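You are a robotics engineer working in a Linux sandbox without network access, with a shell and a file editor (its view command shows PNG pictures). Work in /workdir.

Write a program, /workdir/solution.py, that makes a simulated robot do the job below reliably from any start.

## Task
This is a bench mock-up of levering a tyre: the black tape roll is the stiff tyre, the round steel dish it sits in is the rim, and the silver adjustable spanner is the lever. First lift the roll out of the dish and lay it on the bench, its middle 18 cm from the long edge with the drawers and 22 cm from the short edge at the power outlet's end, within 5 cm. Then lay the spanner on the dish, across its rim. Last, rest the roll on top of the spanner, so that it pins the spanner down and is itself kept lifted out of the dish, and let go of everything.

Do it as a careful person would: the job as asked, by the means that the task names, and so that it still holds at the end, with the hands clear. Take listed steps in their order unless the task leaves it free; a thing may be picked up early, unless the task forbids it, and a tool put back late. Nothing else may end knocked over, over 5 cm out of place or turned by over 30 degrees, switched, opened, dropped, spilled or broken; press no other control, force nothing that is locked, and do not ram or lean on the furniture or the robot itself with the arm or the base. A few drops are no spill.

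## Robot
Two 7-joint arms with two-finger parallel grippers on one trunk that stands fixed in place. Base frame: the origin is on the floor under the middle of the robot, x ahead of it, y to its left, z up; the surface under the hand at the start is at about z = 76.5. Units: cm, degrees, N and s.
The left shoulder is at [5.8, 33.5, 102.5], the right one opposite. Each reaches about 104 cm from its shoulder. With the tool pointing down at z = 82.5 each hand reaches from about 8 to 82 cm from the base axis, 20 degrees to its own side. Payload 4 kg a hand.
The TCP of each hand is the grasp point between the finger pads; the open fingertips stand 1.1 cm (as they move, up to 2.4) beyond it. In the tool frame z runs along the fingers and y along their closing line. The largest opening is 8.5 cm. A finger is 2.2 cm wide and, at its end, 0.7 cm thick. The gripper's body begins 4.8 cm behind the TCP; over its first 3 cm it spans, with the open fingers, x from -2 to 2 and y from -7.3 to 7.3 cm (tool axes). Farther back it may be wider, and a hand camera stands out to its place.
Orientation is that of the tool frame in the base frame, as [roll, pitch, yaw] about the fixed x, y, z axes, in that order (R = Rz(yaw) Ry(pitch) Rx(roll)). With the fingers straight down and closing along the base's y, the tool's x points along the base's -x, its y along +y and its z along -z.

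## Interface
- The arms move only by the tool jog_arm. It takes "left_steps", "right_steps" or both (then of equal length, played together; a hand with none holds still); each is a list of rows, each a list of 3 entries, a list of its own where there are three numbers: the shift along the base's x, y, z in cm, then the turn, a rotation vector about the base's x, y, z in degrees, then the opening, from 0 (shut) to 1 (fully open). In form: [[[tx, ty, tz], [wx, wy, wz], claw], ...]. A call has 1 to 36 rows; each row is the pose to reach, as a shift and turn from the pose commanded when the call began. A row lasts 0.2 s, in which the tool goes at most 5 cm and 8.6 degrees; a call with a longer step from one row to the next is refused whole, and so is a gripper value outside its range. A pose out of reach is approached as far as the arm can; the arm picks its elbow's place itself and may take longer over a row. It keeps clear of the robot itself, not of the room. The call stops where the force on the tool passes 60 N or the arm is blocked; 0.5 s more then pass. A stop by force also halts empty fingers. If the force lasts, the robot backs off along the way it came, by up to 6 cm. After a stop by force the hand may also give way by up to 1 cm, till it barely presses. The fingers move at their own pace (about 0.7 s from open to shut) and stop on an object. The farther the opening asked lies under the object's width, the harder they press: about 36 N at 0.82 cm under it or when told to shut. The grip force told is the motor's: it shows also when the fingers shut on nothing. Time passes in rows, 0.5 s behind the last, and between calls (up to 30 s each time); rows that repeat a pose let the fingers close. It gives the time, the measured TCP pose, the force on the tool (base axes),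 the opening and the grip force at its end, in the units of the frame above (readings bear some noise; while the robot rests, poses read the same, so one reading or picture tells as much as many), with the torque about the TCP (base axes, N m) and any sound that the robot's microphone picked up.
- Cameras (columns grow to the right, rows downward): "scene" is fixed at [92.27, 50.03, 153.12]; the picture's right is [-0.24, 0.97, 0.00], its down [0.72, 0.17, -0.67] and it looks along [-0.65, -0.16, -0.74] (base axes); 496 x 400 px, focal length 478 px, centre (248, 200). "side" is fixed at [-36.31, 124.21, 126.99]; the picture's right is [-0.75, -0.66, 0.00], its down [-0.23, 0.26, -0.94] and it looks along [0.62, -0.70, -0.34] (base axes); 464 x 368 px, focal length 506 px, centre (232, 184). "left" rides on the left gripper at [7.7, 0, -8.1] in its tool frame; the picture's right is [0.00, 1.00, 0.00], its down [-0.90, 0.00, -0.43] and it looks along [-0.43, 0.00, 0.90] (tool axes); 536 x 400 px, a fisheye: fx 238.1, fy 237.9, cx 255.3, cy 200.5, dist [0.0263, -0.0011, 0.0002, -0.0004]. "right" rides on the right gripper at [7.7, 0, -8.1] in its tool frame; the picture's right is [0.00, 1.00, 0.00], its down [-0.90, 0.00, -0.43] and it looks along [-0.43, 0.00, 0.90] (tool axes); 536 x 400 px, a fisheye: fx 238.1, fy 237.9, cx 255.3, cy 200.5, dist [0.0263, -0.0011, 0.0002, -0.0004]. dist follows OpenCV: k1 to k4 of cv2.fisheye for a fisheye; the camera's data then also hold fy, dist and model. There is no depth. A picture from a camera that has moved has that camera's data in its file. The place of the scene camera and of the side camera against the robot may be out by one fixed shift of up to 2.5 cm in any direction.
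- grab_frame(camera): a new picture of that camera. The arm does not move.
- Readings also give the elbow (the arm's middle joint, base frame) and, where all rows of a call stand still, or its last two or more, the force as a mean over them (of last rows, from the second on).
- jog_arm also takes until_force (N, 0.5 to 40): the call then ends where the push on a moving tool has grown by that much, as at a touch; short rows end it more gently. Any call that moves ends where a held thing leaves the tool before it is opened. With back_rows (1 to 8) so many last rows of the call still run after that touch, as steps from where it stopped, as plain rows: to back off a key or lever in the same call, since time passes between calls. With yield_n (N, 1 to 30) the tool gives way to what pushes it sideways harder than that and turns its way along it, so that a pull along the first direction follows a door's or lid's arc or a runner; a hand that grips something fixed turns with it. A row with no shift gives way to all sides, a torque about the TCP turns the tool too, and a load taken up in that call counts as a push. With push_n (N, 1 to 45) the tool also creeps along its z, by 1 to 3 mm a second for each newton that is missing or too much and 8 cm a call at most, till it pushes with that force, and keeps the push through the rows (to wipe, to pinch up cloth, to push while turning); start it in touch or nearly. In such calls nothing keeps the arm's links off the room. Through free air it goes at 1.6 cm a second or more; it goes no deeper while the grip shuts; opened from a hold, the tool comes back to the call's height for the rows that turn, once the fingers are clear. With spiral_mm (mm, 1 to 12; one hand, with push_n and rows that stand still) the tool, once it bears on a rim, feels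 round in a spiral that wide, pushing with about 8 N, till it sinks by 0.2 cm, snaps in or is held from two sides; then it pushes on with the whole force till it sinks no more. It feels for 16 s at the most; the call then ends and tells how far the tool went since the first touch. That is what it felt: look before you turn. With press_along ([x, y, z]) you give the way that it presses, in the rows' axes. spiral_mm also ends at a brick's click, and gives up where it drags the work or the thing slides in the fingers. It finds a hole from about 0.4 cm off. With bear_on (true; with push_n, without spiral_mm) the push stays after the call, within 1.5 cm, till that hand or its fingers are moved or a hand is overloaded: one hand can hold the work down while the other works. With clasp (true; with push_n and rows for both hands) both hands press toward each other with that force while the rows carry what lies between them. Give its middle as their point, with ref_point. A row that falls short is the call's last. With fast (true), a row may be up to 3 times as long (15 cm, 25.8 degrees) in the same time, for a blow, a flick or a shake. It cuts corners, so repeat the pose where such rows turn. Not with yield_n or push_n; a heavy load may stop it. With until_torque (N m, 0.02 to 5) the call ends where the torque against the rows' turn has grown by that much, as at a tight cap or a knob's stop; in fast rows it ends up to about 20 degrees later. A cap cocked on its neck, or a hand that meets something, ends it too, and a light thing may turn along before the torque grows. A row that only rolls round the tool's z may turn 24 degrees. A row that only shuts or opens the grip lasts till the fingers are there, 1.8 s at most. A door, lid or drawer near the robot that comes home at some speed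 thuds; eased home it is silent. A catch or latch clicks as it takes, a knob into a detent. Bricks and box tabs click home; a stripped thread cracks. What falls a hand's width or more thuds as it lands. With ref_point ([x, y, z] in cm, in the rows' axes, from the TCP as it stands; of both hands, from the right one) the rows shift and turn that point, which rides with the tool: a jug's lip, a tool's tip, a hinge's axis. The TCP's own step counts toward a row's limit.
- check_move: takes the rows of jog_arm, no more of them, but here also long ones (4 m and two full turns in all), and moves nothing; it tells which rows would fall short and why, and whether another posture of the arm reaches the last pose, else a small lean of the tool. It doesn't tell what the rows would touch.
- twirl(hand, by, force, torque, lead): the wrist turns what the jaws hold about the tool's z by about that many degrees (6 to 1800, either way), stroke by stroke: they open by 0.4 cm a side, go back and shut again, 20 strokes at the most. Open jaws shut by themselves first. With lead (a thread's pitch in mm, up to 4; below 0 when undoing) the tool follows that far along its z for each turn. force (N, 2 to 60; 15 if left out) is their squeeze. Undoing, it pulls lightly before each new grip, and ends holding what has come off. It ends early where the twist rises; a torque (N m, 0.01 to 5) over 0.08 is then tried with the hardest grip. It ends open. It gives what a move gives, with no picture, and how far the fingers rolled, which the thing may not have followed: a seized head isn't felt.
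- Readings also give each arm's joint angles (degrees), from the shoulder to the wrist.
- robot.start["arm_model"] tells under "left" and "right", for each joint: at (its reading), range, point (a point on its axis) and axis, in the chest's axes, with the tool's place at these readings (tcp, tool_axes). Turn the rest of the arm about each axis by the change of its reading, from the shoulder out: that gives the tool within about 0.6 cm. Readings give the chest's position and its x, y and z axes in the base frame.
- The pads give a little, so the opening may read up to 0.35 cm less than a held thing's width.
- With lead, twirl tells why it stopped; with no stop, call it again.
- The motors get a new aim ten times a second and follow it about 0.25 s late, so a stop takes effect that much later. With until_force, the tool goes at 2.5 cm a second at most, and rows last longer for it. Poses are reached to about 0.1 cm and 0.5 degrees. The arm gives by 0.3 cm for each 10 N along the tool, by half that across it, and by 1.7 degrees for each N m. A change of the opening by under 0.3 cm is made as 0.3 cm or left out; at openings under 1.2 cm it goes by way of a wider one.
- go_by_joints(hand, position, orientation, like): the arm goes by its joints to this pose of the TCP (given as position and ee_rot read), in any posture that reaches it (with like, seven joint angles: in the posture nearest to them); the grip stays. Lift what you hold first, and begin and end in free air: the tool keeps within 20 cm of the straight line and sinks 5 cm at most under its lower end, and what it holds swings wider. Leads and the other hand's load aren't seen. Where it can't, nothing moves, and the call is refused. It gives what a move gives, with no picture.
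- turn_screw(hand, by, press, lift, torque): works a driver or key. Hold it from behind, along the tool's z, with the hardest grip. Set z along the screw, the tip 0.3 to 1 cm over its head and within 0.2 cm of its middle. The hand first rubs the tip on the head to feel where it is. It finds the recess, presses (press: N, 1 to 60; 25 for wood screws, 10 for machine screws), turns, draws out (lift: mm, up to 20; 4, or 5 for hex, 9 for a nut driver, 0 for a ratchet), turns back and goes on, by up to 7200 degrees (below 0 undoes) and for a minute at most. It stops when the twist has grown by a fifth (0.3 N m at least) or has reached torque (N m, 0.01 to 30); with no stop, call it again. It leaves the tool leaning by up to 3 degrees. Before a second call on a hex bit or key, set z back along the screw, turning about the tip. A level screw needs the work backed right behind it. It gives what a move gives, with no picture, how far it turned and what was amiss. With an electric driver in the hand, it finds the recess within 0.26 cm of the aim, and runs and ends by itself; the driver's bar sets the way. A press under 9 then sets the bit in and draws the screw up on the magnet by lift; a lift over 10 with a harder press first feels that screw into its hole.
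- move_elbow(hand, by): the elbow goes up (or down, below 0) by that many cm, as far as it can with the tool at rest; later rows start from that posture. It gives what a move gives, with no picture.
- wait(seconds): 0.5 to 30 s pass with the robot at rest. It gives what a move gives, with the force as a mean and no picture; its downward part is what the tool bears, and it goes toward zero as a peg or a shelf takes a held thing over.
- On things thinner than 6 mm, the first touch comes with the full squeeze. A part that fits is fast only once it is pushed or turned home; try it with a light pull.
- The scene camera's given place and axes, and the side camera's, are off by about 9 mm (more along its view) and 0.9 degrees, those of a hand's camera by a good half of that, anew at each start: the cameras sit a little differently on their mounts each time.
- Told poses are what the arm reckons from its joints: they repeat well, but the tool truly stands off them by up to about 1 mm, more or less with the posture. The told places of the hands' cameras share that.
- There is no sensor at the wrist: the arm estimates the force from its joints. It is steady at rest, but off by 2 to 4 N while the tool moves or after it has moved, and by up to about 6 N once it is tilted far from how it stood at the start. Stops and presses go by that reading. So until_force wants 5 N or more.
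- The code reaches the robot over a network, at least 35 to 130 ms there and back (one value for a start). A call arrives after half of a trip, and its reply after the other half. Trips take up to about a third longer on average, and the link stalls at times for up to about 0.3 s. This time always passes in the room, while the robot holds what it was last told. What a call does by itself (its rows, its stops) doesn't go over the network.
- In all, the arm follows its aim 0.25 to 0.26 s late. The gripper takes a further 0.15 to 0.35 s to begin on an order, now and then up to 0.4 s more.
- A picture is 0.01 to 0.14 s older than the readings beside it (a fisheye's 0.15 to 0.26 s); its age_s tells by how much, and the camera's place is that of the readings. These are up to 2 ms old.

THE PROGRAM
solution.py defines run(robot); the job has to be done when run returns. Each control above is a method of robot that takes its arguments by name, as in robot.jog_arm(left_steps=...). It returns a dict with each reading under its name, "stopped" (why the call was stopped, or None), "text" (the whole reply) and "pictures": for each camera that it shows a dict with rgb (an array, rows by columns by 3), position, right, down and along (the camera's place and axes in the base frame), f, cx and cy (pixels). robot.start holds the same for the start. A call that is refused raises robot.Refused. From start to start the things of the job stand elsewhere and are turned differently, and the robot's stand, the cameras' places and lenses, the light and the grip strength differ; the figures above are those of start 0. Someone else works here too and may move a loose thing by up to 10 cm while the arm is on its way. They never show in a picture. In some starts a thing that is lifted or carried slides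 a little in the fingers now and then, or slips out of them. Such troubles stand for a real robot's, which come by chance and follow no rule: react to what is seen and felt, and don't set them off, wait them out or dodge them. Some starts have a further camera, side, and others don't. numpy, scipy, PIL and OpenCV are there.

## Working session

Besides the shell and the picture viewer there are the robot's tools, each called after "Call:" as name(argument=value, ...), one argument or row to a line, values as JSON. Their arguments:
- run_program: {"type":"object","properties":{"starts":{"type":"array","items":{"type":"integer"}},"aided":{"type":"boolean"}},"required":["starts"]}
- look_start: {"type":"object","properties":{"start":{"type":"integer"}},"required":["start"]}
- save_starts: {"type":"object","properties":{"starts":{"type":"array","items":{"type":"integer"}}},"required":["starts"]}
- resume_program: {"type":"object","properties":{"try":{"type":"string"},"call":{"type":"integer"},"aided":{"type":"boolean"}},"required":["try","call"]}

Start 0 reads:
time_s: 0.0
left_position: [43.67, 59.15, 100.46]
left_ee_rot: [-180.0, -0.1, -180.0]
left_force: [0.0, 0.0, 0.0]
left_wrist_torque: [0.0, 0.0, 0.0]
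left_gripper_width: 8.51
left_grasp_force: 0.0
left_joint angles: [-20.4, 22.9, 21.4, 86.6, -8.5, 72.2, -137.1]
left_elbow: [21.4, 39.31, 141.1]
right_position: [37.6, 0.09, 101.02]
right_ee_rot: [-180.0, -0.1, -180.0]
right_force: [0.0, 0.0, 0.0]
right_wrist_torque: [0.0, 0.0, 0.0]
right_gripper_width: 8.51
right_grasp_force: 0.0
right_joint angles: [45.9, 22.1, -0.3, 85.5, 0.1, 72.5, 133.7]
right_elbow: [17.4, -22.02, 141.5]
chest position: [-0.0, 0.0, 102.49]
chest axes: [[1.0, -0.0002, 0.0], [0.0002, 1.0, 0.0], [0.0, 0.0, 1.0]]
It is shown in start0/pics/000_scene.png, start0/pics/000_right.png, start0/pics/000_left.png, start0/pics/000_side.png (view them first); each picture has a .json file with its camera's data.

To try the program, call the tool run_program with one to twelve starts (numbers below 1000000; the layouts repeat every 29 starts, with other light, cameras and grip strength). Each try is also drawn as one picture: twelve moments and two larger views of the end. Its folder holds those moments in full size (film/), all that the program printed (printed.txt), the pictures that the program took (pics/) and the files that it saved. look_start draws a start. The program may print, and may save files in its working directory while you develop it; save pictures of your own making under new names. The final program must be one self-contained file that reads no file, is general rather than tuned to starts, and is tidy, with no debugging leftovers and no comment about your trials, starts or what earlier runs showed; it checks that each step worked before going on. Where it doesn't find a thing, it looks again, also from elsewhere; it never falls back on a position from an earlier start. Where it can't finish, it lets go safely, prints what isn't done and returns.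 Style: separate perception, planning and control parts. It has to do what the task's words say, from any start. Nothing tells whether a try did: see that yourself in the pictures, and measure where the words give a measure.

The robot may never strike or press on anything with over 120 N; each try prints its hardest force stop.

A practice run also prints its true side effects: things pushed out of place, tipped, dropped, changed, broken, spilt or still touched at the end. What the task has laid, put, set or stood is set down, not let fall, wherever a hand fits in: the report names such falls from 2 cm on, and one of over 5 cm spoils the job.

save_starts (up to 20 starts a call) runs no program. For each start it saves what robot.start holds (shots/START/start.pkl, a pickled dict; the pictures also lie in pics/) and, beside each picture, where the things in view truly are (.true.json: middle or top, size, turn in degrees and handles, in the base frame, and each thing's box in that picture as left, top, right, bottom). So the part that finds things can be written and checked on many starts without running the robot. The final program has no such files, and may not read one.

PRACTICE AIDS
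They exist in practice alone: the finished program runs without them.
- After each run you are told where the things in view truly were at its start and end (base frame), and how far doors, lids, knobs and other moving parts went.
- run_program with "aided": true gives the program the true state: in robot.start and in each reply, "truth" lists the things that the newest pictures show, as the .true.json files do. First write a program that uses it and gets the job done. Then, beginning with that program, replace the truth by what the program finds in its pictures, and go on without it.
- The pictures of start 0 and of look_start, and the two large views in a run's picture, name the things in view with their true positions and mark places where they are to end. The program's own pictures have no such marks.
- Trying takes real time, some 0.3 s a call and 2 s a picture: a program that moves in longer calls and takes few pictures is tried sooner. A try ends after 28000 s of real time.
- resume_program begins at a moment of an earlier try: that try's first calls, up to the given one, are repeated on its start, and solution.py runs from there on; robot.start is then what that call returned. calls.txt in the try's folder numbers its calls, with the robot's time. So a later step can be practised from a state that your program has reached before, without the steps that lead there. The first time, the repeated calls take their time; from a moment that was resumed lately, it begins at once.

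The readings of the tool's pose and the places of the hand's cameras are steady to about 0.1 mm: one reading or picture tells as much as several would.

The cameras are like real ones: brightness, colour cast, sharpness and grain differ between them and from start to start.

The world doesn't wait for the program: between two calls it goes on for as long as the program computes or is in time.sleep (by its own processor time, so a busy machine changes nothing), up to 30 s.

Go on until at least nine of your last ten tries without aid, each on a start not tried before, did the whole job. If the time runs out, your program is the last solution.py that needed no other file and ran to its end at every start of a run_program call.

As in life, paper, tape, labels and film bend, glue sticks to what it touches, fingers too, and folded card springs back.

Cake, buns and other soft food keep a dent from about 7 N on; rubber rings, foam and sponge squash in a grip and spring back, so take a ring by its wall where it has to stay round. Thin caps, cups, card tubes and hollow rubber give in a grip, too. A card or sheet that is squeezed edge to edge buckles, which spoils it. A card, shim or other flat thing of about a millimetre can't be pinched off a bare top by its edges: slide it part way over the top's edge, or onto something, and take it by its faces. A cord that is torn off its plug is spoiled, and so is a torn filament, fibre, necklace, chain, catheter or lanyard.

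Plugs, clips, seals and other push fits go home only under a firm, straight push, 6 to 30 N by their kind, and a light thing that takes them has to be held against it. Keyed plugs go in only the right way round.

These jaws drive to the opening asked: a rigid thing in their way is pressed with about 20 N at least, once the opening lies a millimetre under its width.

```bash
cd /workdir; ls -laR . | head -50; cat start0/pics/*.json
```

```text
.:
total 16
drwxr-xr-x  4 agent agent 4096 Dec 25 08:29 .
drwxr-xr-x 22 root  root  4096 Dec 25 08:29 ..
drwxr-xr-x  2 agent agent 4096 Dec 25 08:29 pics
drwxr-xr-x  3 agent agent 4096 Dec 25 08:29 start0

./pics:
total 8
drwxr-xr-x 2 agent agent 4096 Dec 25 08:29 .
drwxr-xr-x 4 agent agent 4096 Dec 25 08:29 ..

./start0:
total 12
drwxr-xr-x 3 agent agent 4096 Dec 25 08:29 .
drwxr-xr-x 4 agent agent 4096 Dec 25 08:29 ..
drwxr-xr-x 2 agent agent 4096 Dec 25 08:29 pics

./start0/pics:
total 1152
drwxr-xr-x 2 agent agent   4096 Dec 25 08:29 .
drwxr-xr-x 3 agent agent   4096 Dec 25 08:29 ..
-rw-r--r-- 1 agent agent    268 Jan  1  1970 000_left.json
-rw-r--r-- 1 agent agent 313237 Jan  1  1970 000_left.png
-rw-r--r-- 1 agent agent    266 Jan  1  1970 000_right.json
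-rw-r--r-- 1 agent agent 255105 Jan  1  1970 000_right.png
-rw-r--r-- 1 agent agent    195 Jan  1  1970 000_scene.json
-rw-r--r-- 1 agent agent 304250 Jan  1  1970 000_scene.png
-rw-r--r-- 1 agent agent    196 Jan  1  1970 000_side.json
-rw-r--r-- 1 agent agent 273578 Jan  1  1970 000_side.png
{"position": [36.02, 59.24, 108.64], "right": [-0.0006, 1.0, -0.0003], "down": [0.9031, 0.0007, 0.4295], "along": [0.4295, 0.0, -0.9031], "f": 238.1, "cx": 255.3, "cy": 200.5, "fy": 237.9, "dist": [0.0263, -0.0011, 0.0002, -0.0004], "model": "fisheye", "age_s": 0.215}{"position": [29.89, 0.21, 109.12], "right": [-0.0014, 1.0, -0.0005], "down": [0.9028, 0.0015, 0.43], "along": [0.43, 0.0001, -0.9028], "f": 238.1, "cx": 255.3, "cy": 200.5, "fy": 237.9, "dist": [0.0263, -0.0011, 0.0002, -0.0004], "model": "fisheye", "age_s": 0.244}{"position": [92.27, 50.03, 153.12], "right": [-0.2355, 0.9719, 0.0], "down": [0.7189, 0.1742, -0.6729], "along": [-0.654, -0.1585, -0.7397], "f": 477.7, "cx": 248.0, "cy": 200.0, "age_s": 0.086}{"position": [-36.31, 124.21, 126.99], "right": [-0.7492, -0.6623, 0.0], "down": [-0.226, 0.2557, -0.94], "along": [0.6225, -0.7043, -0.3412], "f": 505.5, "cx": 232.0, "cy": 184.0, "age_s": 0.061}
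```

View /workdir/start0/pics/000_scene.png

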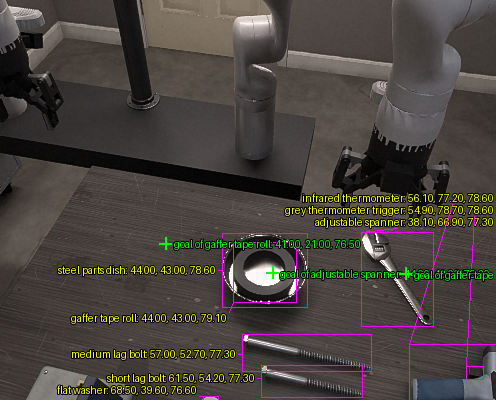

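View /workdir/start0/pics/000_right.png

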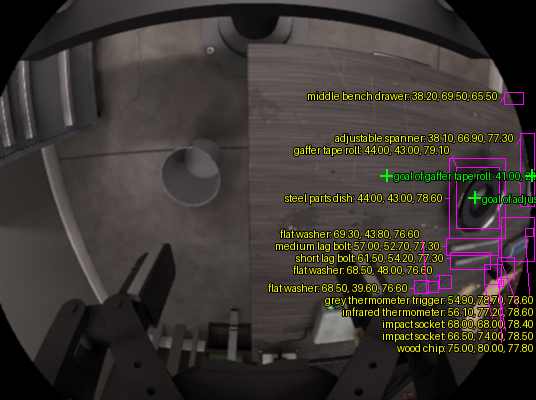

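View /workdir/start0/pics/000_left.png

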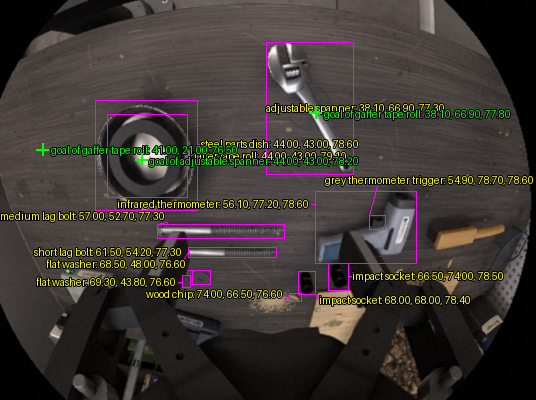

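View /workdir/start0/pics/000_side.png

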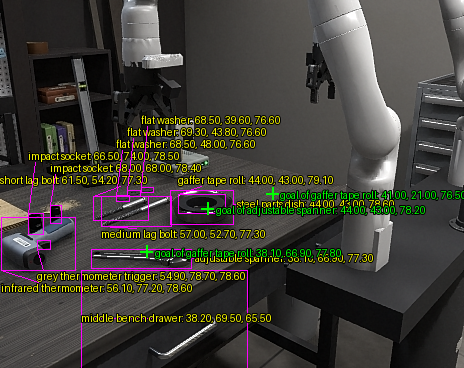

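Call:
save_starts(
  starts=[0,1,2,3,4,5,6,7,8,9,10,11,12,13,14,15,16,17,18,19],
)

```text
shots/0: start.pkl, pics/000_scene.true.json, pics/000_right.true.json, pics/000_left.true.json, pics/000_side.true.json
shots/1: start.pkl, pics/000_scene.true.json, pics/000_right.true.json, pics/000_left.true.json, pics/000_side.true.json
shots/2: start.pkl, pics/000_scene.true.json, pics/000_right.true.json, pics/000_left.true.json, pics/000_side.true.json
shots/3: start.pkl, pics/000_scene.true.json, pics/000_right.true.json, pics/000_left.true.json, pics/000_side.true.json
shots/4: start.pkl, pics/000_scene.true.json, pics/000_right.true.json, pics/000_left.true.json, pics/000_side.true.json
shots/5: start.pkl, pics/000_scene.true.json, pics/000_right.true.json, pics/000_left.true.json, pics/000_side.true.json
shots/6: start.pkl, pics/000_scene.true.json, pics/000_right.true.json, pics/000_left.true.json, pics/000_side.true.json
shots/7: start.pkl, pics/000_scene.true.json, pics/000_right.true.json, pics/000_left.true.json, pics/000_side.true.json
shots/8: start.pkl, pics/000_scene.true.json, pics/000_right.true.json, pics/000_left.true.json, pics/000_side.true.json
shots/9: start.pkl, pics/000_scene.true.json, pics/000_right.true.json, pics/000_left.true.json, pics/000_side.true.json
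shots/10: start.pkl, pics/000_scene.true.json, pics/000_right.true.json, pics/000_left.true.json, pics/000_side.true.json
shots/11: start.pkl, pics/000_scene.true.json, pics/000_right.true.json, pics/000_left.true.json, pics/000_side.true.json
shots/12: start.pkl, pics/000_scene.true.json, pics/000_right.true.json, pics/000_left.true.json, pics/000_side.true.json
shots/13: start.pkl, pics/000_scene.true.json, pics/000_right.true.json, pics/000_left.true.json, pics/000_side.true.json
shots/14: start.pkl, pics/000_scene.true.json, pics/000_right.true.json, pics/000_left.true.json, pics/000_side.true.json
shots/15: start.pkl, pics/000_scene.true.json, pics/000_right.true.json, pics/000_left.true.json, pics/000_side.true.json
shots/16: start.pkl, pics/000_scene.true.json, pics/000_right.true.json, pics/000_left.true.json, pics/000_side.true.json
shots/17: start.pkl, pics/000_scene.true.json, pics/000_right.true.json, pics/000_left.true.json, pics/000_side.true.json
shots/18: start.pkl, pics/000_scene.true.json, pics/000_right.true.json, pics/000_left.true.json, pics/000_side.true.json
shots/19: start.pkl, pics/000_scene.true.json, pics/000_right.true.json, pics/000_left.true.json, pics/000_side.true.json
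```

```bash
cd /workdir; ls -R shots | head -40; nproc; free -g; python3 -c "import cv2,scipy,numpy,sys;print(cv2.__version__,scipy.__version__,numpy.__version__,sys.version)"; pip list 2>/dev/null
```

```text
shots:
0
1
10
11
12
13
14
15
16
17
18
19
2
3
4
5
6
7
8
9

shots/0:
pics
start.pkl

shots/0/pics:
000_left.json
000_left.png
000_left.true.json
000_right.json
000_right.png
000_right.true.json
000_scene.json
000_scene.png
000_scene.true.json
000_side.json
000_side.png
000_side.true.json

2
               total        used        free      shared  buff/cache   available
Mem:               3           0           3           0           0           3
Swap:              0           0           0
4.12.0 1.16.1 2.3.5 3.13.15 (main, Aug  5 2026, 12:25:43) [GCC 15.3.0]
```

Call:
save_starts(
  starts=[20,21,22,23,24,25,26,27,28,29,30,31,32,33,34,35,36,37,38,39],
)

```text
shots/20: start.pkl, pics/000_scene.true.json, pics/000_right.true.json, pics/000_left.true.json, pics/000_side.true.json
shots/21: start.pkl, pics/000_scene.true.json, pics/000_right.true.json, pics/000_left.true.json, pics/000_side.true.json
shots/22: start.pkl, pics/000_scene.true.json, pics/000_right.true.json, pics/000_left.true.json, pics/000_side.true.json
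shots/23: start.pkl, pics/000_scene.true.json, pics/000_right.true.json, pics/000_left.true.json, pics/000_side.true.json
shots/24: start.pkl, pics/000_scene.true.json, pics/000_right.true.json, pics/000_left.true.json, pics/000_side.true.json
shots/25: start.pkl, pics/000_scene.true.json, pics/000_right.true.json, pics/000_left.true.json, pics/000_side.true.json
shots/26: start.pkl, pics/000_scene.true.json, pics/000_right.true.json, pics/000_left.true.json, pics/000_side.true.json
shots/27: start.pkl, pics/000_scene.true.json, pics/000_right.true.json, pics/000_left.true.json, pics/000_side.true.json
shots/28: start.pkl, pics/000_scene.true.json, pics/000_right.true.json, pics/000_left.true.json, pics/000_side.true.json
shots/29: start.pkl, pics/000_scene.true.json, pics/000_right.true.json, pics/000_left.true.json, pics/000_side.true.json
shots/30: start.pkl, pics/000_scene.true.json, pics/000_right.true.json, pics/000_left.true.json, pics/000_side.true.json
shots/31: start.pkl, pics/000_scene.true.json, pics/000_right.true.json, pics/000_left.true.json, pics/000_side.true.json
shots/32: start.pkl, pics/000_scene.true.json, pics/000_right.true.json, pics/000_left.true.json, pics/000_side.true.json
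shots/33: start.pkl, pics/000_scene.true.json, pics/000_right.true.json, pics/000_left.true.json, pics/000_side.true.json
shots/34: start.pkl, pics/000_scene.true.json, pics/000_right.true.json, pics/000_left.true.json, pics/000_side.true.json
shots/35: start.pkl, pics/000_scene.true.json, pics/000_right.true.json, pics/000_left.true.json, pics/000_side.true.json
shots/36: start.pkl, pics/000_scene.true.json, pics/000_right.true.json, pics/000_left.true.json, pics/000_side.true.json
shots/37: start.pkl, pics/000_scene.true.json, pics/000_right.true.json, pics/000_left.true.json, pics/000_side.true.json
shots/38: start.pkl, pics/000_scene.true.json, pics/000_right.true.json, pics/000_left.true.json, pics/000_side.true.json
shots/39: start.pkl, pics/000_scene.true.json, pics/000_right.true.json, pics/000_left.true.json, pics/000_side.true.json
```

```bash
cd /workdir; cat shots/0/pics/000_left.true.json; echo; cat shots/0/pics/000_side.true.json; echo; python3 -c "
import pickle
s=pickle.load(open('shots/0/start.pkl','rb'))
for k,v in s.items():
    if k!='pictures': print(k,repr(v))
print({k:list(v.keys()) for k,v in s['pictures'].items()})
"
```

```text
{"time_s": 0.0, "things": [{"name": "gaffer tape roll", "centre": [44.0, 43.0, 79.1], "size": [11.2, 11.2, 2.4], "yaw": -90.0, "tilt": 0, "foot_top_z": [77.9, 80.3], "box": [107, 114, 187, 197]}, {"name": "workbench front", "top": [36.0, 69.0, 76.5], "size": [124.0, 22.0], "yaw": -90.0}, {"name": "adjustable spanner", "centre": [38.1, 66.9, 77.3], "size": [20.8, 5.6, 1.5], "yaw": -146.0, "tilt": 0, "foot_top_z": [76.5, 78.0], "handles": [[41.3, 68.9, 77.0]], "box": [266, 42, 353, 174]}, {"name": "steel parts dish", "centre": [44.0, 43.0, 78.6], "size": [15.0, 14.6, 4.2], "yaw": -90.0, "tilt": 0, "foot_top_z": [76.5, 80.7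], "box": [95, 100, 197, 210]}, {"name": "medium lag bolt", "centre": [57.0, 52.7, 77.3], "size": [1.9, 2.2, 21.1], "yaw": -90.0, "tilt": 89, "foot_top_z": [76.1, 78.4], "box": [157, 224, 284, 238]}, {"name": "short lag bolt", "centre": [61.5, 54.2, 77.3], "size": [1.9, 2.2, 16.0], "yaw": -90.0, "tilt": 89, "foot_top_z": [76.1, 78.4], "box": [188, 247, 276, 257]}, {"name": "grey thermometer trigger", "centre": [54.9, 78.7, 78.6], "handles": [[54.3, 78.7, 78.6]], "moves": "slides", "axis": [1.0, 0.0, 0.0], "now": -0.0, "shut_open": [0.0, 0.7], "box": [369, 215, 385, 229]}, {"name": "infrared thermometer", "centre": [56.1, 77.2, 78.6], "size": [12.0, 4.2, 15.6], "yaw": 180.0, "tilt": 90, "foot_top_z": [76.4, 80.7], "box": [315, 191, 416, 263]}, {"name": "impact socket", "centre": [68.0, 68.0, 78.4], "size": [2.4, 2.4, 3.8], "yaw": -90.0, "tilt": 0, "foot_top_z": [76.5, 80.3], "box": [298, 271, 315, 294]}, {"name": "impact socket", "centre": [66.5, 74.0, 78.5], "size": [2.8, 2.8, 4.0], "yaw": -90.0, "tilt": 0, "foot_top_z": [76.5, 80.5], "box": [328, 263, 348, 290]}, {"name": "flat washer", "centre": [68.5, 48.0, 76.6], "size": [3.4, 3.4, 0.3], "yaw": -90.0, "tilt": 0, "foot_top_z": [76.5, 76.8], "box": [192, 270, 210, 284]}, {"name": "middle bench drawer", "centre": [38.2, 69.5, 65.5], "handles": [[21.1, 69.5, 67.0]], "moves": "slides", "axis": [-1.0, 0.0, 0.0], "now": 0.0, "shut_open": [0.0, 32.0]}, {"name": "flat washer", "centre": [69.3, 43.8, 76.6], "size": [3.4, 3.4, 0.3], "yaw": -90.0, "tilt": 0, "foot_top_z": [76.5, 76.8], "box": [182, 275, 190, 287]}, {"name": "wood chip", "centre": [74.0, 66.5, 76.6], "size": [3.2, 1.0, 0.3], "yaw": 53.0, "tilt": 0, "foot_top_z": [76.5, 76.8], "box": [289, 293, 301, 301]}, {"name": "flat washer", "centre": [68.5, 39.6, 76.6], "size":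 [3.4, 3.4, 0.3], "yaw": -90.0, "tilt": 0, "foot_top_z": [76.5, 76.8]}, {"name": "wood chip", "centre": [75.0, 80.0, 77.8], "size": [3.3, 1.0, 0.3], "yaw": 50.0, "tilt": 0, "foot_top_z": [77.7, 78.0]}]}
{"time_s": 0.0, "things": [{"name": "gaffer tape roll", "centre": [44.0, 43.0, 79.1], "size": [11.2, 11.2, 2.4], "yaw": -90.0, "tilt": 0, "foot_top_z": [77.9, 80.3], "box": [178, 194, 225, 213]}, {"name": "workbench front", "top": [36.0, 69.0, 76.5], "size": [124.0, 22.0], "yaw": -90.0}, {"name": "adjustable spanner", "centre": [38.1, 66.9, 77.3], "size": [20.8, 5.6, 1.5], "yaw": -146.0, "tilt": 0, "foot_top_z": [76.5, 78.0], "handles": [[41.3, 68.9, 77.0]], "box": [91, 249, 191, 268]}, {"name": "steel parts dish", "centre": [44.0, 43.0, 78.6], "size": [15.0, 14.6, 4.2], "yaw": -90.0, "tilt": 0, "foot_top_z": [76.5, 80.7], "box": [170, 190, 233, 224]}, {"name": "medium lag bolt", "centre": [57.0, 52.7, 77.3], "size": [1.9, 2.2, 21.1], "yaw": -90.0, "tilt": 89, "foot_top_z": [76.1, 78.4], "box": [101, 196, 171, 226]}, {"name": "short lag bolt", "centre": [61.5, 54.2, 77.3], "size": [1.9, 2.2, 16.0], "yaw": -90.0, "tilt": 89, "foot_top_z": [76.1, 78.4], "box": [93, 196, 148, 220]}, {"name": "grey thermometer trigger", "centre": [54.9, 78.7, 78.6], "handles": [[54.3, 78.7, 78.6]], "moves": "slides", "axis": [1.0, 0.0, 0.0], "now": -0.0, "shut_open": [0.0, 0.7], "box": [37, 240, 50, 249]}, {"name": "infrared thermometer", "centre": [56.1, 77.2, 78.6], "size": [12.0, 4.2, 15.6], "yaw": 180.0, "tilt": 90, "foot_top_z": [76.4, 80.7], "box": [1, 217, 75, 270]}, {"name": "impact socket", "centre": [68.0, 68.0, 78.4], "size": [2.4, 2.4, 3.8], "yaw": -90.0, "tilt": 0, "foot_top_z": [76.5, 80.3], "box": [50, 205, 61, 223]}, {"name": "impact socket", "centre": [66.5, 74.0, 78.5], "size":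 [2.8, 2.8, 4.0], "yaw": -90.0, "tilt": 0, "foot_top_z": [76.5, 80.5], "box": [28, 213, 43, 234]}, {"name": "flat washer", "centre": [68.5, 48.0, 76.6], "size": [3.4, 3.4, 0.3], "yaw": -90.0, "tilt": 0, "foot_top_z": [76.5, 76.8], "box": [116, 195, 129, 201]}, {"name": "middle bench drawer", "centre": [38.2, 69.5, 65.5], "handles": [[21.1, 69.5, 67.0]], "moves": "slides", "axis": [-1.0, 0.0, 0.0], "now": 0.0, "shut_open": [0.0, 32.0], "box": [81, 270, 247, 368]}, {"name": "flat washer", "centre": [69.3, 43.8, 76.6], "size": [3.4, 3.4, 0.3], "yaw": -90.0, "tilt": 0, "foot_top_z": [76.5, 76.8], "box": [127, 190, 140, 196]}, {"name": "wood chip", "centre": [74.0, 66.5, 76.6], "size": [3.2, 1.0, 0.3], "yaw": 53.0, "tilt": 0, "foot_top_z": [76.5, 76.8]}, {"name": "flat washer", "centre": [68.5, 39.6, 76.6], "size": [3.4, 3.4, 0.3], "yaw": -90.0, "tilt": 0, "foot_top_z": [76.5, 76.8], "box": [141, 187, 153, 192]}, {"name": "wood chip", "centre": [75.0, 80.0, 77.8], "size": [3.3, 1.0, 0.3], "yaw": 50.0, "tilt": 0, "foot_top_z": [77.7, 78.0]}]}
stopped None
text 'time_s: 0.0\nleft_position: [43.67, 59.15, 100.46]\nleft_ee_rot: [-180.0, -0.1, -180.0]\nleft_force: [0.0, 0.0, 0.0]\nleft_wrist_torque: [0.0, 0.0, 0.0]\nleft_gripper_width: 8.51\nleft_grasp_force: 0.0\nleft_joint angles: [-20.4, 22.9, 21.4, 86.6, -8.5, 72.2, -137.1]\nleft_elbow: [21.4, 39.31, 141.1]\nright_position: [37.6, 0.09, 101.02]\nright_ee_rot: [-180.0, -0.1, -180.0]\nright_force: [0.0, 0.0, 0.0]\nright_wrist_torque: [0.0, 0.0, 0.0]\nright_gripper_width: 8.51\nright_grasp_force: 0.0\nright_joint angles: [45.9, 22.1, -0.3, 85.5, 0.1, 72.5, 133.7]\nright_elbow: [17.4, -22.02, 141.5]\nchest position: [-0.0, 0.0, 102.49]\nchest axes: [[1.0, -0.0002, 0.0], [0.0002, 1.0, 0.0], [0.0, 0.0, 1.0]]'
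time_s 0.0
left_position [43.67, 59.15, 100.46]
left_ee_rot [-180.0, -0.1, -180.0]
left_force [0.0, 0.0, 0.0]
left_wrist_torque [0.0, 0.0, 0.0]
left_gripper_width 8.51
left_grasp_force 0.0
left_joint angles [-20.4, 22.9, 21.4, 86.6, -8.5, 72.2, -137.1]
left_elbow [21.4, 39.31, 141.1]
right_position [37.6, 0.09, 101.02]
right_ee_rot [-180.0, -0.1, -180.0]
right_force [0.0, 0.0, 0.0]
right_wrist_torque [0.0, 0.0, 0.0]
right_gripper_width 8.51
right_grasp_force 0.0
right_joint angles [45.9, 22.1, -0.3, 85.5, 0.1, 72.5, 133.7]
right_elbow [17.4, -22.02, 141.5]
chest position [-0.0, 0.0, 102.49]
chest axes [[1.0, -0.0002, 0.0], [0.0002, 1.0, 0.0], [0.0, 0.0, 1.0]]
arm_model {'left': {'at': [-20.4, 22.9, 21.36, 86.58, -8.51, 72.22, -137.12], 'range': [[-175.0, 175.0], [-126.0, 126.0], [-175.0, 175.0], [2.0, 145.0], [-175.0, 175.0], [-117.0, 117.0], [-175.0, 175.0]], 'point': [[6.0, 33.0, -12.84], [5.81, 33.5, 0.0], [13.26, 36.96, 19.38], [21.35, 39.33, 38.67], [36.29, 52.34, 32.18], [43.7, 59.18, 28.93], [43.68, 59.17, 12.18]], 'axis': [[0.0, 0.0, -1.0], [-0.3486, 0.9373, 0.0], [0.3648, 0.1357, 0.9212], [-0.6391, 0.7559, 0.1418], [0.6976, 0.6474, -0.3069], [-0.68, 0.7332, 0.001], [-0.0018, -0.0004, -1.0]], 'slides': [False, False, False, False, False, False, False], 'tcp': [43.65, 59.16, -2.02], 'tool_axes': [[-1.0, 0.0007, 0.0018], [0.0007, 1.0, -0.0004], [-0.0018, -0.0004, -1.0]]}, 'right': {'at': [45.93, 22.11, -0.32, 85.49, 0.1, 72.45, 133.73], 'range': [[-175.0, 175.0], [-126.0, 126.0], [-175.0, 175.0], [2.0, 145.0], [-175.0, 175.0], [-117.0, 117.0], [-175.0, 175.0]], 'point': [[6.0, -33.0, -12.84], [6.39, -33.37, 0.0], [12.35, -28.13, 19.49], [17.4, -22.0, 38.98], [30.67, -7.2, 32.68], [37.64, 0.11, 29.48], [37.61, 0.11, 12.73]], 'axis': [[0.0, 0.0, 1.0], [-0.7185, 0.6955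, 0.0], [-0.2618, -0.2704, -0.9265], [-0.7221, 0.6918, 0.0021], [-0.6589, -0.6888, 0.3024], [-0.7225, 0.6914, 0.0004], [0.0009, 0.0004, 1.0]], 'slides': [False, False, False, False, False, False, False], 'tcp': [37.6, 0.11, -1.47], 'tool_axes': [[-1.0, 0.0001, 0.0009], [0.0001, 1.0, -0.0004], [-0.0009, -0.0004, -1.0]]}}
{'scene': ['position', 'right', 'down', 'along', 'f', 'cx', 'cy', 'age_s', 'rgb'], 'right': ['position', 'right', 'down', 'along', 'f', 'cx', 'cy', 'fy', 'dist', 'model', 'age_s', 'rgb'], 'left': ['position', 'right', 'down', 'along', 'f', 'cx', 'cy', 'fy', 'dist', 'model', 'age_s', 'rgb'], 'side': ['position', 'right', 'down', 'along', 'f', 'cx', 'cy', 'age_s', 'rgb']}
```

```bash
cd /workdir; cat > summ.py <<'E'
import pickle,json,glob
for i in range(40):
    s=pickle.load(open(f'shots/{i}/start.pkl','rb'))
    T={}
    for f in glob.glob(f'shots/{i}/pics/*.true.json'):
        for t in json.load(open(f))['things']: T[t['name']]=t
    def g(n):
        t=T.get(n); 
        return None if t is None else (t.get('centre',t.get('top')),t['yaw'])
    print(i,list(s['pictures']),s['left_position'],s['right_position'],s['left_ee_rot'])
    print('   roll',g('gaffer tape roll'),'dish',g('steel parts dish'),'span',g('adjustable spanner'),'bench',g('workbench front'), T['gaffer tape roll']['size'],T['adjustable spanner']['size'],T['steel parts dish']['size'])
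E
python3 summ.py
cat > mont.py <<'E'
import sys,cv2,numpy as np
def mont(fs,cols,out,scale=1,labels=None):
    ims=[cv2.imread(f) if isinstance(f,str) else f for f in fs]
    h=max(i.shape[0] for i in ims);w=max(i.shape[1] for i in ims)
    rows=(len(ims)+cols-1)//cols
    M=np.zeros((rows*h,cols*w,3),np.uint8)
    for k,i in enumerate(ims):
        i=i.copy()
        if i.ndim==2: i=cv2.cvtColor(i,cv2.COLOR_GRAY2BGR)
        cv2.putText(i,str(labels[k] if labels else k),(5,20),0,0.6,(0,255,255),2)
        M[k//cols*h:k//cols*h+i.shape[0],k%cols*w:k%cols*w+i.shape[1]]=i
    if scale!=1: M=cv2.resize(M,None,fx=scale,fy=scale,interpolation=cv2.INTER_AREA if scale<1 else cv2.INTER_CUBIC)
    cv2.imwrite(out,M)
E
mkdir -p v; python3 -c "
from mont import mont
mont([f'shots/{i}/pics/000_scene.png' for i in range(12)],4,'v/scene0.png')
mont([f'shots/{i}/pics/000_left.png' for i in range(12)],4,'v/left0.png')
"
```

```text
0 ['scene', 'right', 'left', 'side'] [43.67, 59.15, 100.46] [37.6, 0.09, 101.02] [-180.0, -0.1, -180.0]
   roll ([44.0, 43.0, 79.1], -90.0) dish ([44.0, 43.0, 78.6], -90.0) span ([38.1, 66.9, 77.3], -146.0) bench ([36.0, 69.0, 76.5], -90.0) [11.2, 11.2, 2.4] [20.8, 5.6, 1.5] [15.0, 14.6, 4.2]
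1 ['scene', 'right', 'left', 'side'] [47.66, 26.08, 106.29] [52.31, -14.71, 99.7] [180.0, 0.1, -179.9]
   roll ([72.1, 2.8, 79.1], -135.0) dish ([72.1, 2.8, 78.6], -135.0) span ([80.7, 24.6, 77.3], -34.0) bench ([84.8, 26.9, 76.5], -135.0) [11.2, 11.2, 2.4] [20.8, 5.6, 1.5] [15.0, 14.6, 4.2]
2 ['scene', 'right', 'left', 'side'] [47.61, 26.28, 105.08] [45.01, -9.28, 105.78] [-179.9, 0.2, -179.9]
   roll ([68.6, -0.7, 79.1], -135.0) dish ([68.6, -0.7, 78.6], -135.0) span ([79.0, 27.4, 77.3], -51.0) bench ([81.3, 23.4, 76.5], -135.0) [11.2, 11.2, 2.4] [20.8, 5.6, 1.5] [15.0, 14.6, 4.2]
3 ['scene', 'right', 'left', 'side'] [45.03, 30.39, 105.77] [52.09, -15.53, 100.63] [179.9, 0.4, 179.7]
   roll ([72.1, 2.8, 79.1], -135.0) dish ([72.1, 2.8, 78.6], -135.0) span ([93.2, 27.7, 77.3], -128.0) bench ([84.8, 26.9, 76.5], -135.0) [11.2, 11.2, 2.4] [20.8, 5.6, 1.5] [15.0, 14.6, 4.2]
4 ['scene', 'right', 'left', 'side'] [48.65, 39.55, 99.38] [43.97, -13.4, 105.45] [180.0, 0.0, -179.9]
   roll ([72.1, 2.8, 79.1], -135.0) dish ([72.1, 2.8, 78.6], -135.0) span ([92.8, 38.3, 77.3], -179.0) bench ([84.8, 26.9, 76.5], -135.0) [11.2, 11.2, 2.4] [20.8, 5.6, 1.5] [15.0, 14.6, 4.2]
5 ['scene', 'right', 'left', 'side'] [49.31, 22.73, 106.61] [51.15, -18.44, 100.42] [-180.0, 0.1, 179.9]
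   roll ([68.6, -0.7, 79.1], -135.0) dish ([68.6, -0.7, 78.6], -135.0) span ([85.8, 26.4, 77.3], 141.0) bench ([81.3, 23.4, 76.5], -135.0) [11.2, 11.2, 2.4] [20.8, 5.6, 1.5] [15.0, 14.6, 4.2]
6 ['scene', 'right', 'left', 'side'] [48.79, 23.86, 102.54] [45.42, -7.08, 104.66] [179.9, 0.0, 180.0]
   roll ([65.1, 2.8, 79.1], -135.0) dish ([65.1, 2.8, 78.6], -135.0) span ([78.2, 27.3, 77.3], 45.0) bench ([77.8, 26.9, 76.5], -135.0) [11.2, 11.2, 2.4] [20.8, 5.6, 1.5] [15.0, 14.6, 4.2]
7 ['scene', 'right', 'left', 'side'] [50.88, 19.07, 104.56] [43.25, -15.69, 106.84] [180.0, 0.0, 180.0]
   roll ([65.1, -4.2, 79.1], -135.0) dish ([65.1, -4.2, 78.6], -135.0) span ([87.2, 23.0, 77.3], -111.0) bench ([77.8, 19.8, 76.5], -135.0) [11.2, 11.2, 2.4] [20.8, 5.6, 1.5] [15.0, 14.6, 4.2]
8 ['scene', 'right', 'left', 'side'] [49.61, 22.09, 105.45] [50.2, -20.87, 99.13] [179.9, 0.1, 179.8]
   roll ([68.6, -0.7, 79.1], -135.0) dish ([68.6, -0.7, 78.6], -135.0) span ([66.9, 16.4, 77.3], -129.0) bench ([81.3, 23.4, 76.5], -135.0) [11.2, 11.2, 2.4] [20.8, 5.6, 1.5] [15.0, 14.6, 4.2]
9 ['scene', 'right', 'left', 'side'] [50.55, 55.65, 98.49] [37.13, 6.25, 107.87] [-179.9, -0.1, -179.8]
   roll ([44.0, 43.0, 79.1], -90.0) dish ([44.0, 43.0, 78.6], -90.0) span ([26.3, 52.4, 77.3], 81.0) bench ([36.0, 69.0, 76.5], -90.0) [11.2, 11.2, 2.4] [20.8, 5.6, 1.5] [15.0, 14.6, 4.2]
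10 ['scene', 'right', 'left', 'side'] [45.53, 29.71, 109.14] [53.24, -10.98, 99.25] [-179.9, 0.1, -179.9]
   roll ([68.6, -0.7, 79.1], -135.0) dish ([68.6, -0.7, 78.6], -135.0) span ([72.8, 27.0, 77.3], -128.0) bench ([81.3, 23.4, 76.5], -135.0) [11.2, 11.2, 2.4] [20.8, 5.6, 1.5] [15.0, 14.6, 4.2]
11 ['scene', 'right', 'left', 'side'] [49.88, 21.63, 101.4] [44.62, -10.71, 108.3] [-180.0, 0.0, -179.9]
   roll ([68.6, -0.7, 79.1], -135.0) dish ([68.6, -0.7, 78.6], -135.0) span ([78.8, 23.4, 77.3], -35.0) bench ([81.3, 23.4, 76.5], -135.0) [11.2, 11.2, 2.4] [20.8, 5.6, 1.5] [15.0, 14.6, 4.2]
12 ['scene', 'right', 'left', 'side'] [50.86, 35.52, 101.96] [45.07, -9.01, 105.88] [180.0, 0.0, -180.0]
   roll ([72.1, 2.8, 79.1], -135.0) dish ([72.1, 2.8, 78.6], -135.0) span ([94.7, 34.0, 77.3], -142.0) bench ([84.8, 26.9, 76.5], -135.0) [11.2, 11.2, 2.4] [20.8, 5.6, 1.5] [15.0, 14.6, 4.2]
13 ['scene', 'right', 'left', 'side'] [49.19, 23.01, 104.31] [50.2, -20.84, 101.32] [180.0, 0.0, -180.0]
   roll ([65.1, -4.2, 79.1], -135.0) dish ([65.1, -4.2, 78.6], -135.0) span ([75.6, 28.8, 77.3], -159.0) bench ([77.8, 19.8, 76.5], -135.0) [11.2, 11.2, 2.4] [20.8, 5.6, 1.5] [15.0, 14.6, 4.2]
14 ['scene', 'right', 'left', 'side'] [53.16, 24.63, 100.68] [49.79, -21.77, 98.5] [-180.0, 0.0, -180.0]
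   roll ([72.1, -4.2, 79.1], -135.0) dish ([72.1, -4.2, 78.6], -135.0) span ([83.6, 12.4, 77.3], 60.0) bench ([84.8, 19.8, 76.5], -135.0) [11.2, 11.2, 2.4] [20.8, 5.6, 1.5] [15.0, 14.6, 4.2]
15 ['scene', 'right', 'left', 'side'] [50.04, 21.17, 104.11] [50.63, -19.68, 100.35] [180.0, 0.1, 180.0]
   roll ([72.1, 2.8, 79.1], -135.0) dish ([72.1, 2.8, 78.6], -135.0) span ([81.2, 17.5, 77.3], -18.0) bench ([84.8, 26.9, 76.5], -135.0) [11.2, 11.2, 2.4] [20.8, 5.6, 1.5] [15.0, 14.6, 4.2]
16 ['scene', 'right', 'left', 'side'] [42.54, 17.37, 109.26] [42.58, -17.29, 107.03] [-179.9, 0.1, -180.0]
   roll ([72.1, -4.2, 79.1], -135.0) dish ([72.1, -4.2, 78.6], -135.0) span ([93.3, 27.9, 77.3], 129.0) bench ([84.8, 19.8, 76.5], -135.0) [11.2, 11.2, 2.4] [20.8, 5.6, 1.5] [15.0, 14.6, 4.2]
17 ['scene', 'right', 'left', 'side'] [41.22, 20.28, 109.11] [43.85, -13.7, 107.53] [179.8, 0.1, 180.0]
   roll ([75.7, -0.7, 79.1], -135.0) dish ([75.7, -0.7, 78.6], -135.0) span ([86.3, 31.7, 77.3], 21.0) bench ([88.4, 23.4, 76.5], -135.0) [11.2, 11.2, 2.4] [20.8, 5.6, 1.5] [15.0, 14.6, 4.2]
18 ['scene', 'right', 'left', 'side'] [53.27, 33.01, 99.74] [53.13, -11.46, 100.58] [-179.9, 0.0, -179.9]
   roll ([65.1, 2.8, 79.1], -135.0) dish ([65.1, 2.8, 78.6], -135.0) span ([67.7, 20.9, 77.3], 126.0) bench ([77.8, 26.9, 76.5], -135.0) [11.2, 11.2, 2.4] [20.8, 5.6, 1.5] [15.0, 14.6, 4.2]
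19 ['scene', 'right', 'left', 'side'] [49.14, 23.03, 100.98] [44.43, -11.81, 105.98] [-179.9, 0.0, 179.9]
   roll ([72.1, -4.2, 79.1], -135.0) dish ([72.1, -4.2, 78.6], -135.0) span ([91.1, 29.1, 77.3], -144.0) bench ([84.9, 19.8, 76.5], -135.0) [11.2, 11.2, 2.4] [20.8, 5.6, 1.5] [15.0, 14.6, 4.2]
20 ['scene', 'right', 'left', 'side'] [45.65, 56.6, 106.66] [37.58, 1.35, 105.32] [-180.0, 0.0, 179.9]
   roll ([44.0, 43.0, 79.1], -90.0) dish ([44.0, 43.0, 78.6], -90.0) span ([32.3, 71.1, 77.3], 90.0) bench ([36.0, 69.0, 76.5], -90.0) [11.2, 11.2, 2.4] [20.8, 5.6, 1.5] [15.0, 14.6, 4.2]
21 ['scene', 'right', 'left', 'side'] [45.68, 29.41, 109.18] [53.04, -11.92, 101.28] [-180.0, 0.0, -180.0]
   roll ([72.1, 2.8, 79.1], -135.0) dish ([72.1, 2.8, 78.6], -135.0) span ([83.2, 30.8, 77.3], -147.0) bench ([84.8, 26.9, 76.5], -135.0) [11.2, 11.2, 2.4] [20.8, 5.6, 1.5] [15.0, 14.6, 4.2]
22 ['scene', 'right', 'left', 'side'] [41.17, 20.48, 107.91] [52.5, -14.01, 98.59] [-180.0, 0.1, -180.0]
   roll ([72.1, 2.8, 79.1], -135.0) dish ([72.1, 2.8, 78.6], -135.0) span ([91.2, 32.4, 77.3], -149.0) bench ([84.8, 26.9, 76.5], -135.0) [11.2, 11.2, 2.4] [20.8, 5.6, 1.5] [15.0, 14.6, 4.2]
23 ['scene', 'right', 'left', 'side'] [42.75, 16.87, 106.01] [50.93, -18.81, 104.92] [-180.0, 0.0, -180.0]
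   roll ([68.6, -7.8, 79.1], -135.0) dish ([68.6, -7.8, 78.6], -135.0) span ([94.4, 22.7, 77.3], 40.0) bench ([81.3, 16.3, 76.5], -135.0) [11.2, 11.2, 2.4] [20.8, 5.6, 1.5] [15.0, 14.6, 4.2]
24 ['scene', 'right', 'left', 'side'] [46.89, 27.46, 104.26] [46.2, -58.37, 103.74] [-180.0, 0.0, -179.9]
   roll ([65.1, 2.8, 79.1], -135.0) dish ([65.1, 2.8, 78.6], -135.0) span ([87.0, 35.8, 77.3], 82.0) bench ([77.8, 26.9, 76.5], -135.0) [11.2, 11.2, 2.4] [20.8, 5.6, 1.5] [15.0, 14.6, 4.2]
25 ['scene', 'right', 'left', 'side'] [49.28, 22.97, 104.6] [44.77, -10.65, 107.41] [-180.0, 0.1, -180.0]
   roll ([72.1, 2.8, 79.1], -135.0) dish ([72.1, 2.8, 78.6], -135.0) span ([67.0, 22.1, 77.3], 57.0) bench ([84.8, 26.9, 76.5], -135.0) [11.2, 11.2, 2.4] [20.8, 5.6, 1.5] [15.0, 14.6, 4.2]
26 ['scene', 'right', 'left', 'side'] [49.47, 38.58, 103.21] [52.06, -15.65, 103.62] [179.9, 0.0, -179.9]
   roll ([65.1, 2.8, 79.1], -135.0) dish ([65.1, 2.8, 78.6], -135.0) span ([80.2, 36.8, 77.3], -24.0) bench ([77.8, 26.9, 76.5], -135.0) [11.2, 11.2, 2.4] [20.8, 5.6, 1.5] [15.0, 14.6, 4.2]
27 ['scene', 'right', 'left', 'side'] [41.92, 18.88, 108.43] [51.33, -17.75, 103.84] [180.0, 0.0, 180.0]
   roll ([65.1, 2.8, 79.1], -135.0) dish ([65.1, 2.8, 78.6], -135.0) span ([61.8, 20.2, 77.3], 45.0) bench ([77.8, 26.9, 76.5], -135.0) [11.2, 11.2, 2.4] [20.8, 5.6, 1.5] [15.0, 14.6, 4.2]
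28 ['scene', 'right', 'left', 'side'] [50.32, 20.52, 104.33] [43.36, -15.37, 105.75] [180.0, 0.1, -179.9]
   roll ([68.6, -7.8, 79.1], -135.0) dish ([68.6, -7.8, 78.6], -135.0) span ([88.4, 24.5, 77.3], 102.0) bench ([81.3, 16.3, 76.5], -135.0) [11.2, 11.2, 2.4] [20.8, 5.6, 1.5] [15.0, 14.6, 4.2]
29 ['scene', 'right', 'left', 'side'] [35.98, 51.91, 105.33] [37.61, 1.02, 108.22] [180.0, 0.0, 180.0]
   roll ([44.0, 43.0, 79.1], -90.0) dish ([44.0, 43.0, 78.6], -90.0) span ([38.1, 66.9, 77.3], -146.0) bench ([36.0, 69.0, 76.5], -90.0) [11.2, 11.2, 2.4] [20.8, 5.6, 1.5] [15.0, 14.6, 4.2]
30 ['scene', 'right', 'left', 'side'] [47.23, 26.89, 100.41] [50.92, -18.94, 102.65] [180.0, 0.0, -180.0]
   roll ([72.1, 2.8, 79.1], -135.0) dish ([72.1, 2.8, 78.6], -135.0) span ([80.7, 24.6, 77.3], -34.0) bench ([84.8, 26.9, 76.5], -135.0) [11.2, 11.2, 2.4] [20.8, 5.6, 1.5] [15.0, 14.6, 4.2]
31 ['scene', 'right', 'left', 'side'] [48.03, 25.57, 101.18] [43.82, -13.96, 108.36] [-180.0, 0.2, -179.9]
   roll ([68.6, -0.7, 79.1], -135.0) dish ([68.6, -0.7, 78.6], -135.0) span ([79.0, 27.4, 77.3], -51.0) bench ([81.3, 23.4, 76.5], -135.0) [11.2, 11.2, 2.4] [20.8, 5.6, 1.5] [15.0, 14.6, 4.2]
32 ['scene', 'right', 'left', 'side'] [44.77, 30.82, 106.4] [51.17, -18.19, 104.37] [-180.0, 0.1, 180.0]
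   roll ([72.1, 2.8, 79.1], -135.0) dish ([72.1, 2.8, 78.6], -135.0) span ([93.2, 27.7, 77.3], -128.0) bench ([84.8, 26.9, 76.5], -135.0) [11.2, 11.2, 2.4] [20.8, 5.6, 1.5] [15.0, 14.6, 4.2]
33 ['scene', 'right', 'left', 'side'] [47.14, 27.06, 102.59] [51.99, -15.82, 100.03] [180.0, 0.0, -180.0]
   roll ([72.1, 2.8, 79.1], -135.0) dish ([72.1, 2.8, 78.6], -135.0) span ([92.8, 38.3, 77.3], -179.0) bench ([84.8, 26.9, 76.5], -135.0) [11.2, 11.2, 2.4] [20.8, 5.6, 1.5] [15.0, 14.6, 4.2]
34 ['scene', 'right', 'left', 'side'] [45.41, 29.83, 107.29] [53.15, -11.32, 99.6] [180.0, 0.0, -180.0]
   roll ([68.6, -0.7, 79.1], -135.0) dish ([68.6, -0.7, 78.6], -135.0) span ([85.8, 26.4, 77.3], 141.0) bench ([81.3, 23.4, 76.5], -135.0) [11.2, 11.2, 2.4] [20.8, 5.6, 1.5] [15.0, 14.6, 4.2]
35 ['scene', 'right', 'left', 'side'] [47.94, 25.57, 105.93] [52.29, -14.69, 99.89] [-180.0, 0.0, -180.0]
   roll ([65.1, 2.8, 79.1], -135.0) dish ([65.1, 2.8, 78.6], -135.0) span ([78.2, 27.3, 77.3], 45.0) bench ([77.8, 26.9, 76.5], -135.0) [11.2, 11.2, 2.4] [20.8, 5.6, 1.5] [15.0, 14.6, 4.2]
36 ['scene', 'right', 'left', 'side'] [43.13, 15.93, 106.96] [50.75, -19.54, 100.17] [179.9, -0.1, 180.0]
   roll ([65.1, -4.2, 79.1], -135.0) dish ([65.1, -4.2, 78.6], -135.0) span ([87.2, 23.0, 77.3], -111.0) bench ([77.8, 19.8, 76.5], -135.0) [11.2, 11.2, 2.4] [20.8, 5.6, 1.5] [15.0, 14.6, 4.2]
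37 ['scene', 'right', 'left', 'side'] [48.91, 23.76, 99.24] [53.98, -23.5, 98.65] [-180.0, 0.1, -180.0]
   roll ([68.6, -0.7, 79.1], -135.0) dish ([68.6, -0.7, 78.6], -135.0) span ([66.9, 16.4, 77.3], -129.0) bench ([81.3, 23.3, 76.5], -135.0) [11.2, 11.2, 2.4] [20.8, 5.6, 1.5] [15.0, 14.6, 4.2]
38 ['scene', 'right', 'left', 'side'] [47.71, 58.2, 101.82] [37.4, 4.01, 106.67] [180.0, 0.0, 180.0]
   roll ([44.0, 43.0, 79.1], -90.0) dish ([44.0, 43.0, 78.6], -90.0) span ([26.3, 52.4, 77.3], 81.0) bench ([36.0, 69.0, 76.5], -90.0) [11.2, 11.2, 2.4] [20.8, 5.6, 1.5] [15.0, 14.6, 4.2]
39 ['scene', 'right', 'left', 'side'] [48.68, 24.19, 107.21] [44.31, -12.39, 107.33] [180.0, 0.0, -180.0]
   roll ([68.6, -0.7, 79.1], -135.0) dish ([68.6, -0.7, 78.6], -135.0) span ([72.8, 26.9, 77.3], -128.0) bench ([81.3, 23.3, 76.5], -135.0) [11.2, 11.2, 2.4] [20.8, 5.6, 1.5] [15.0, 14.6, 4.2]
```

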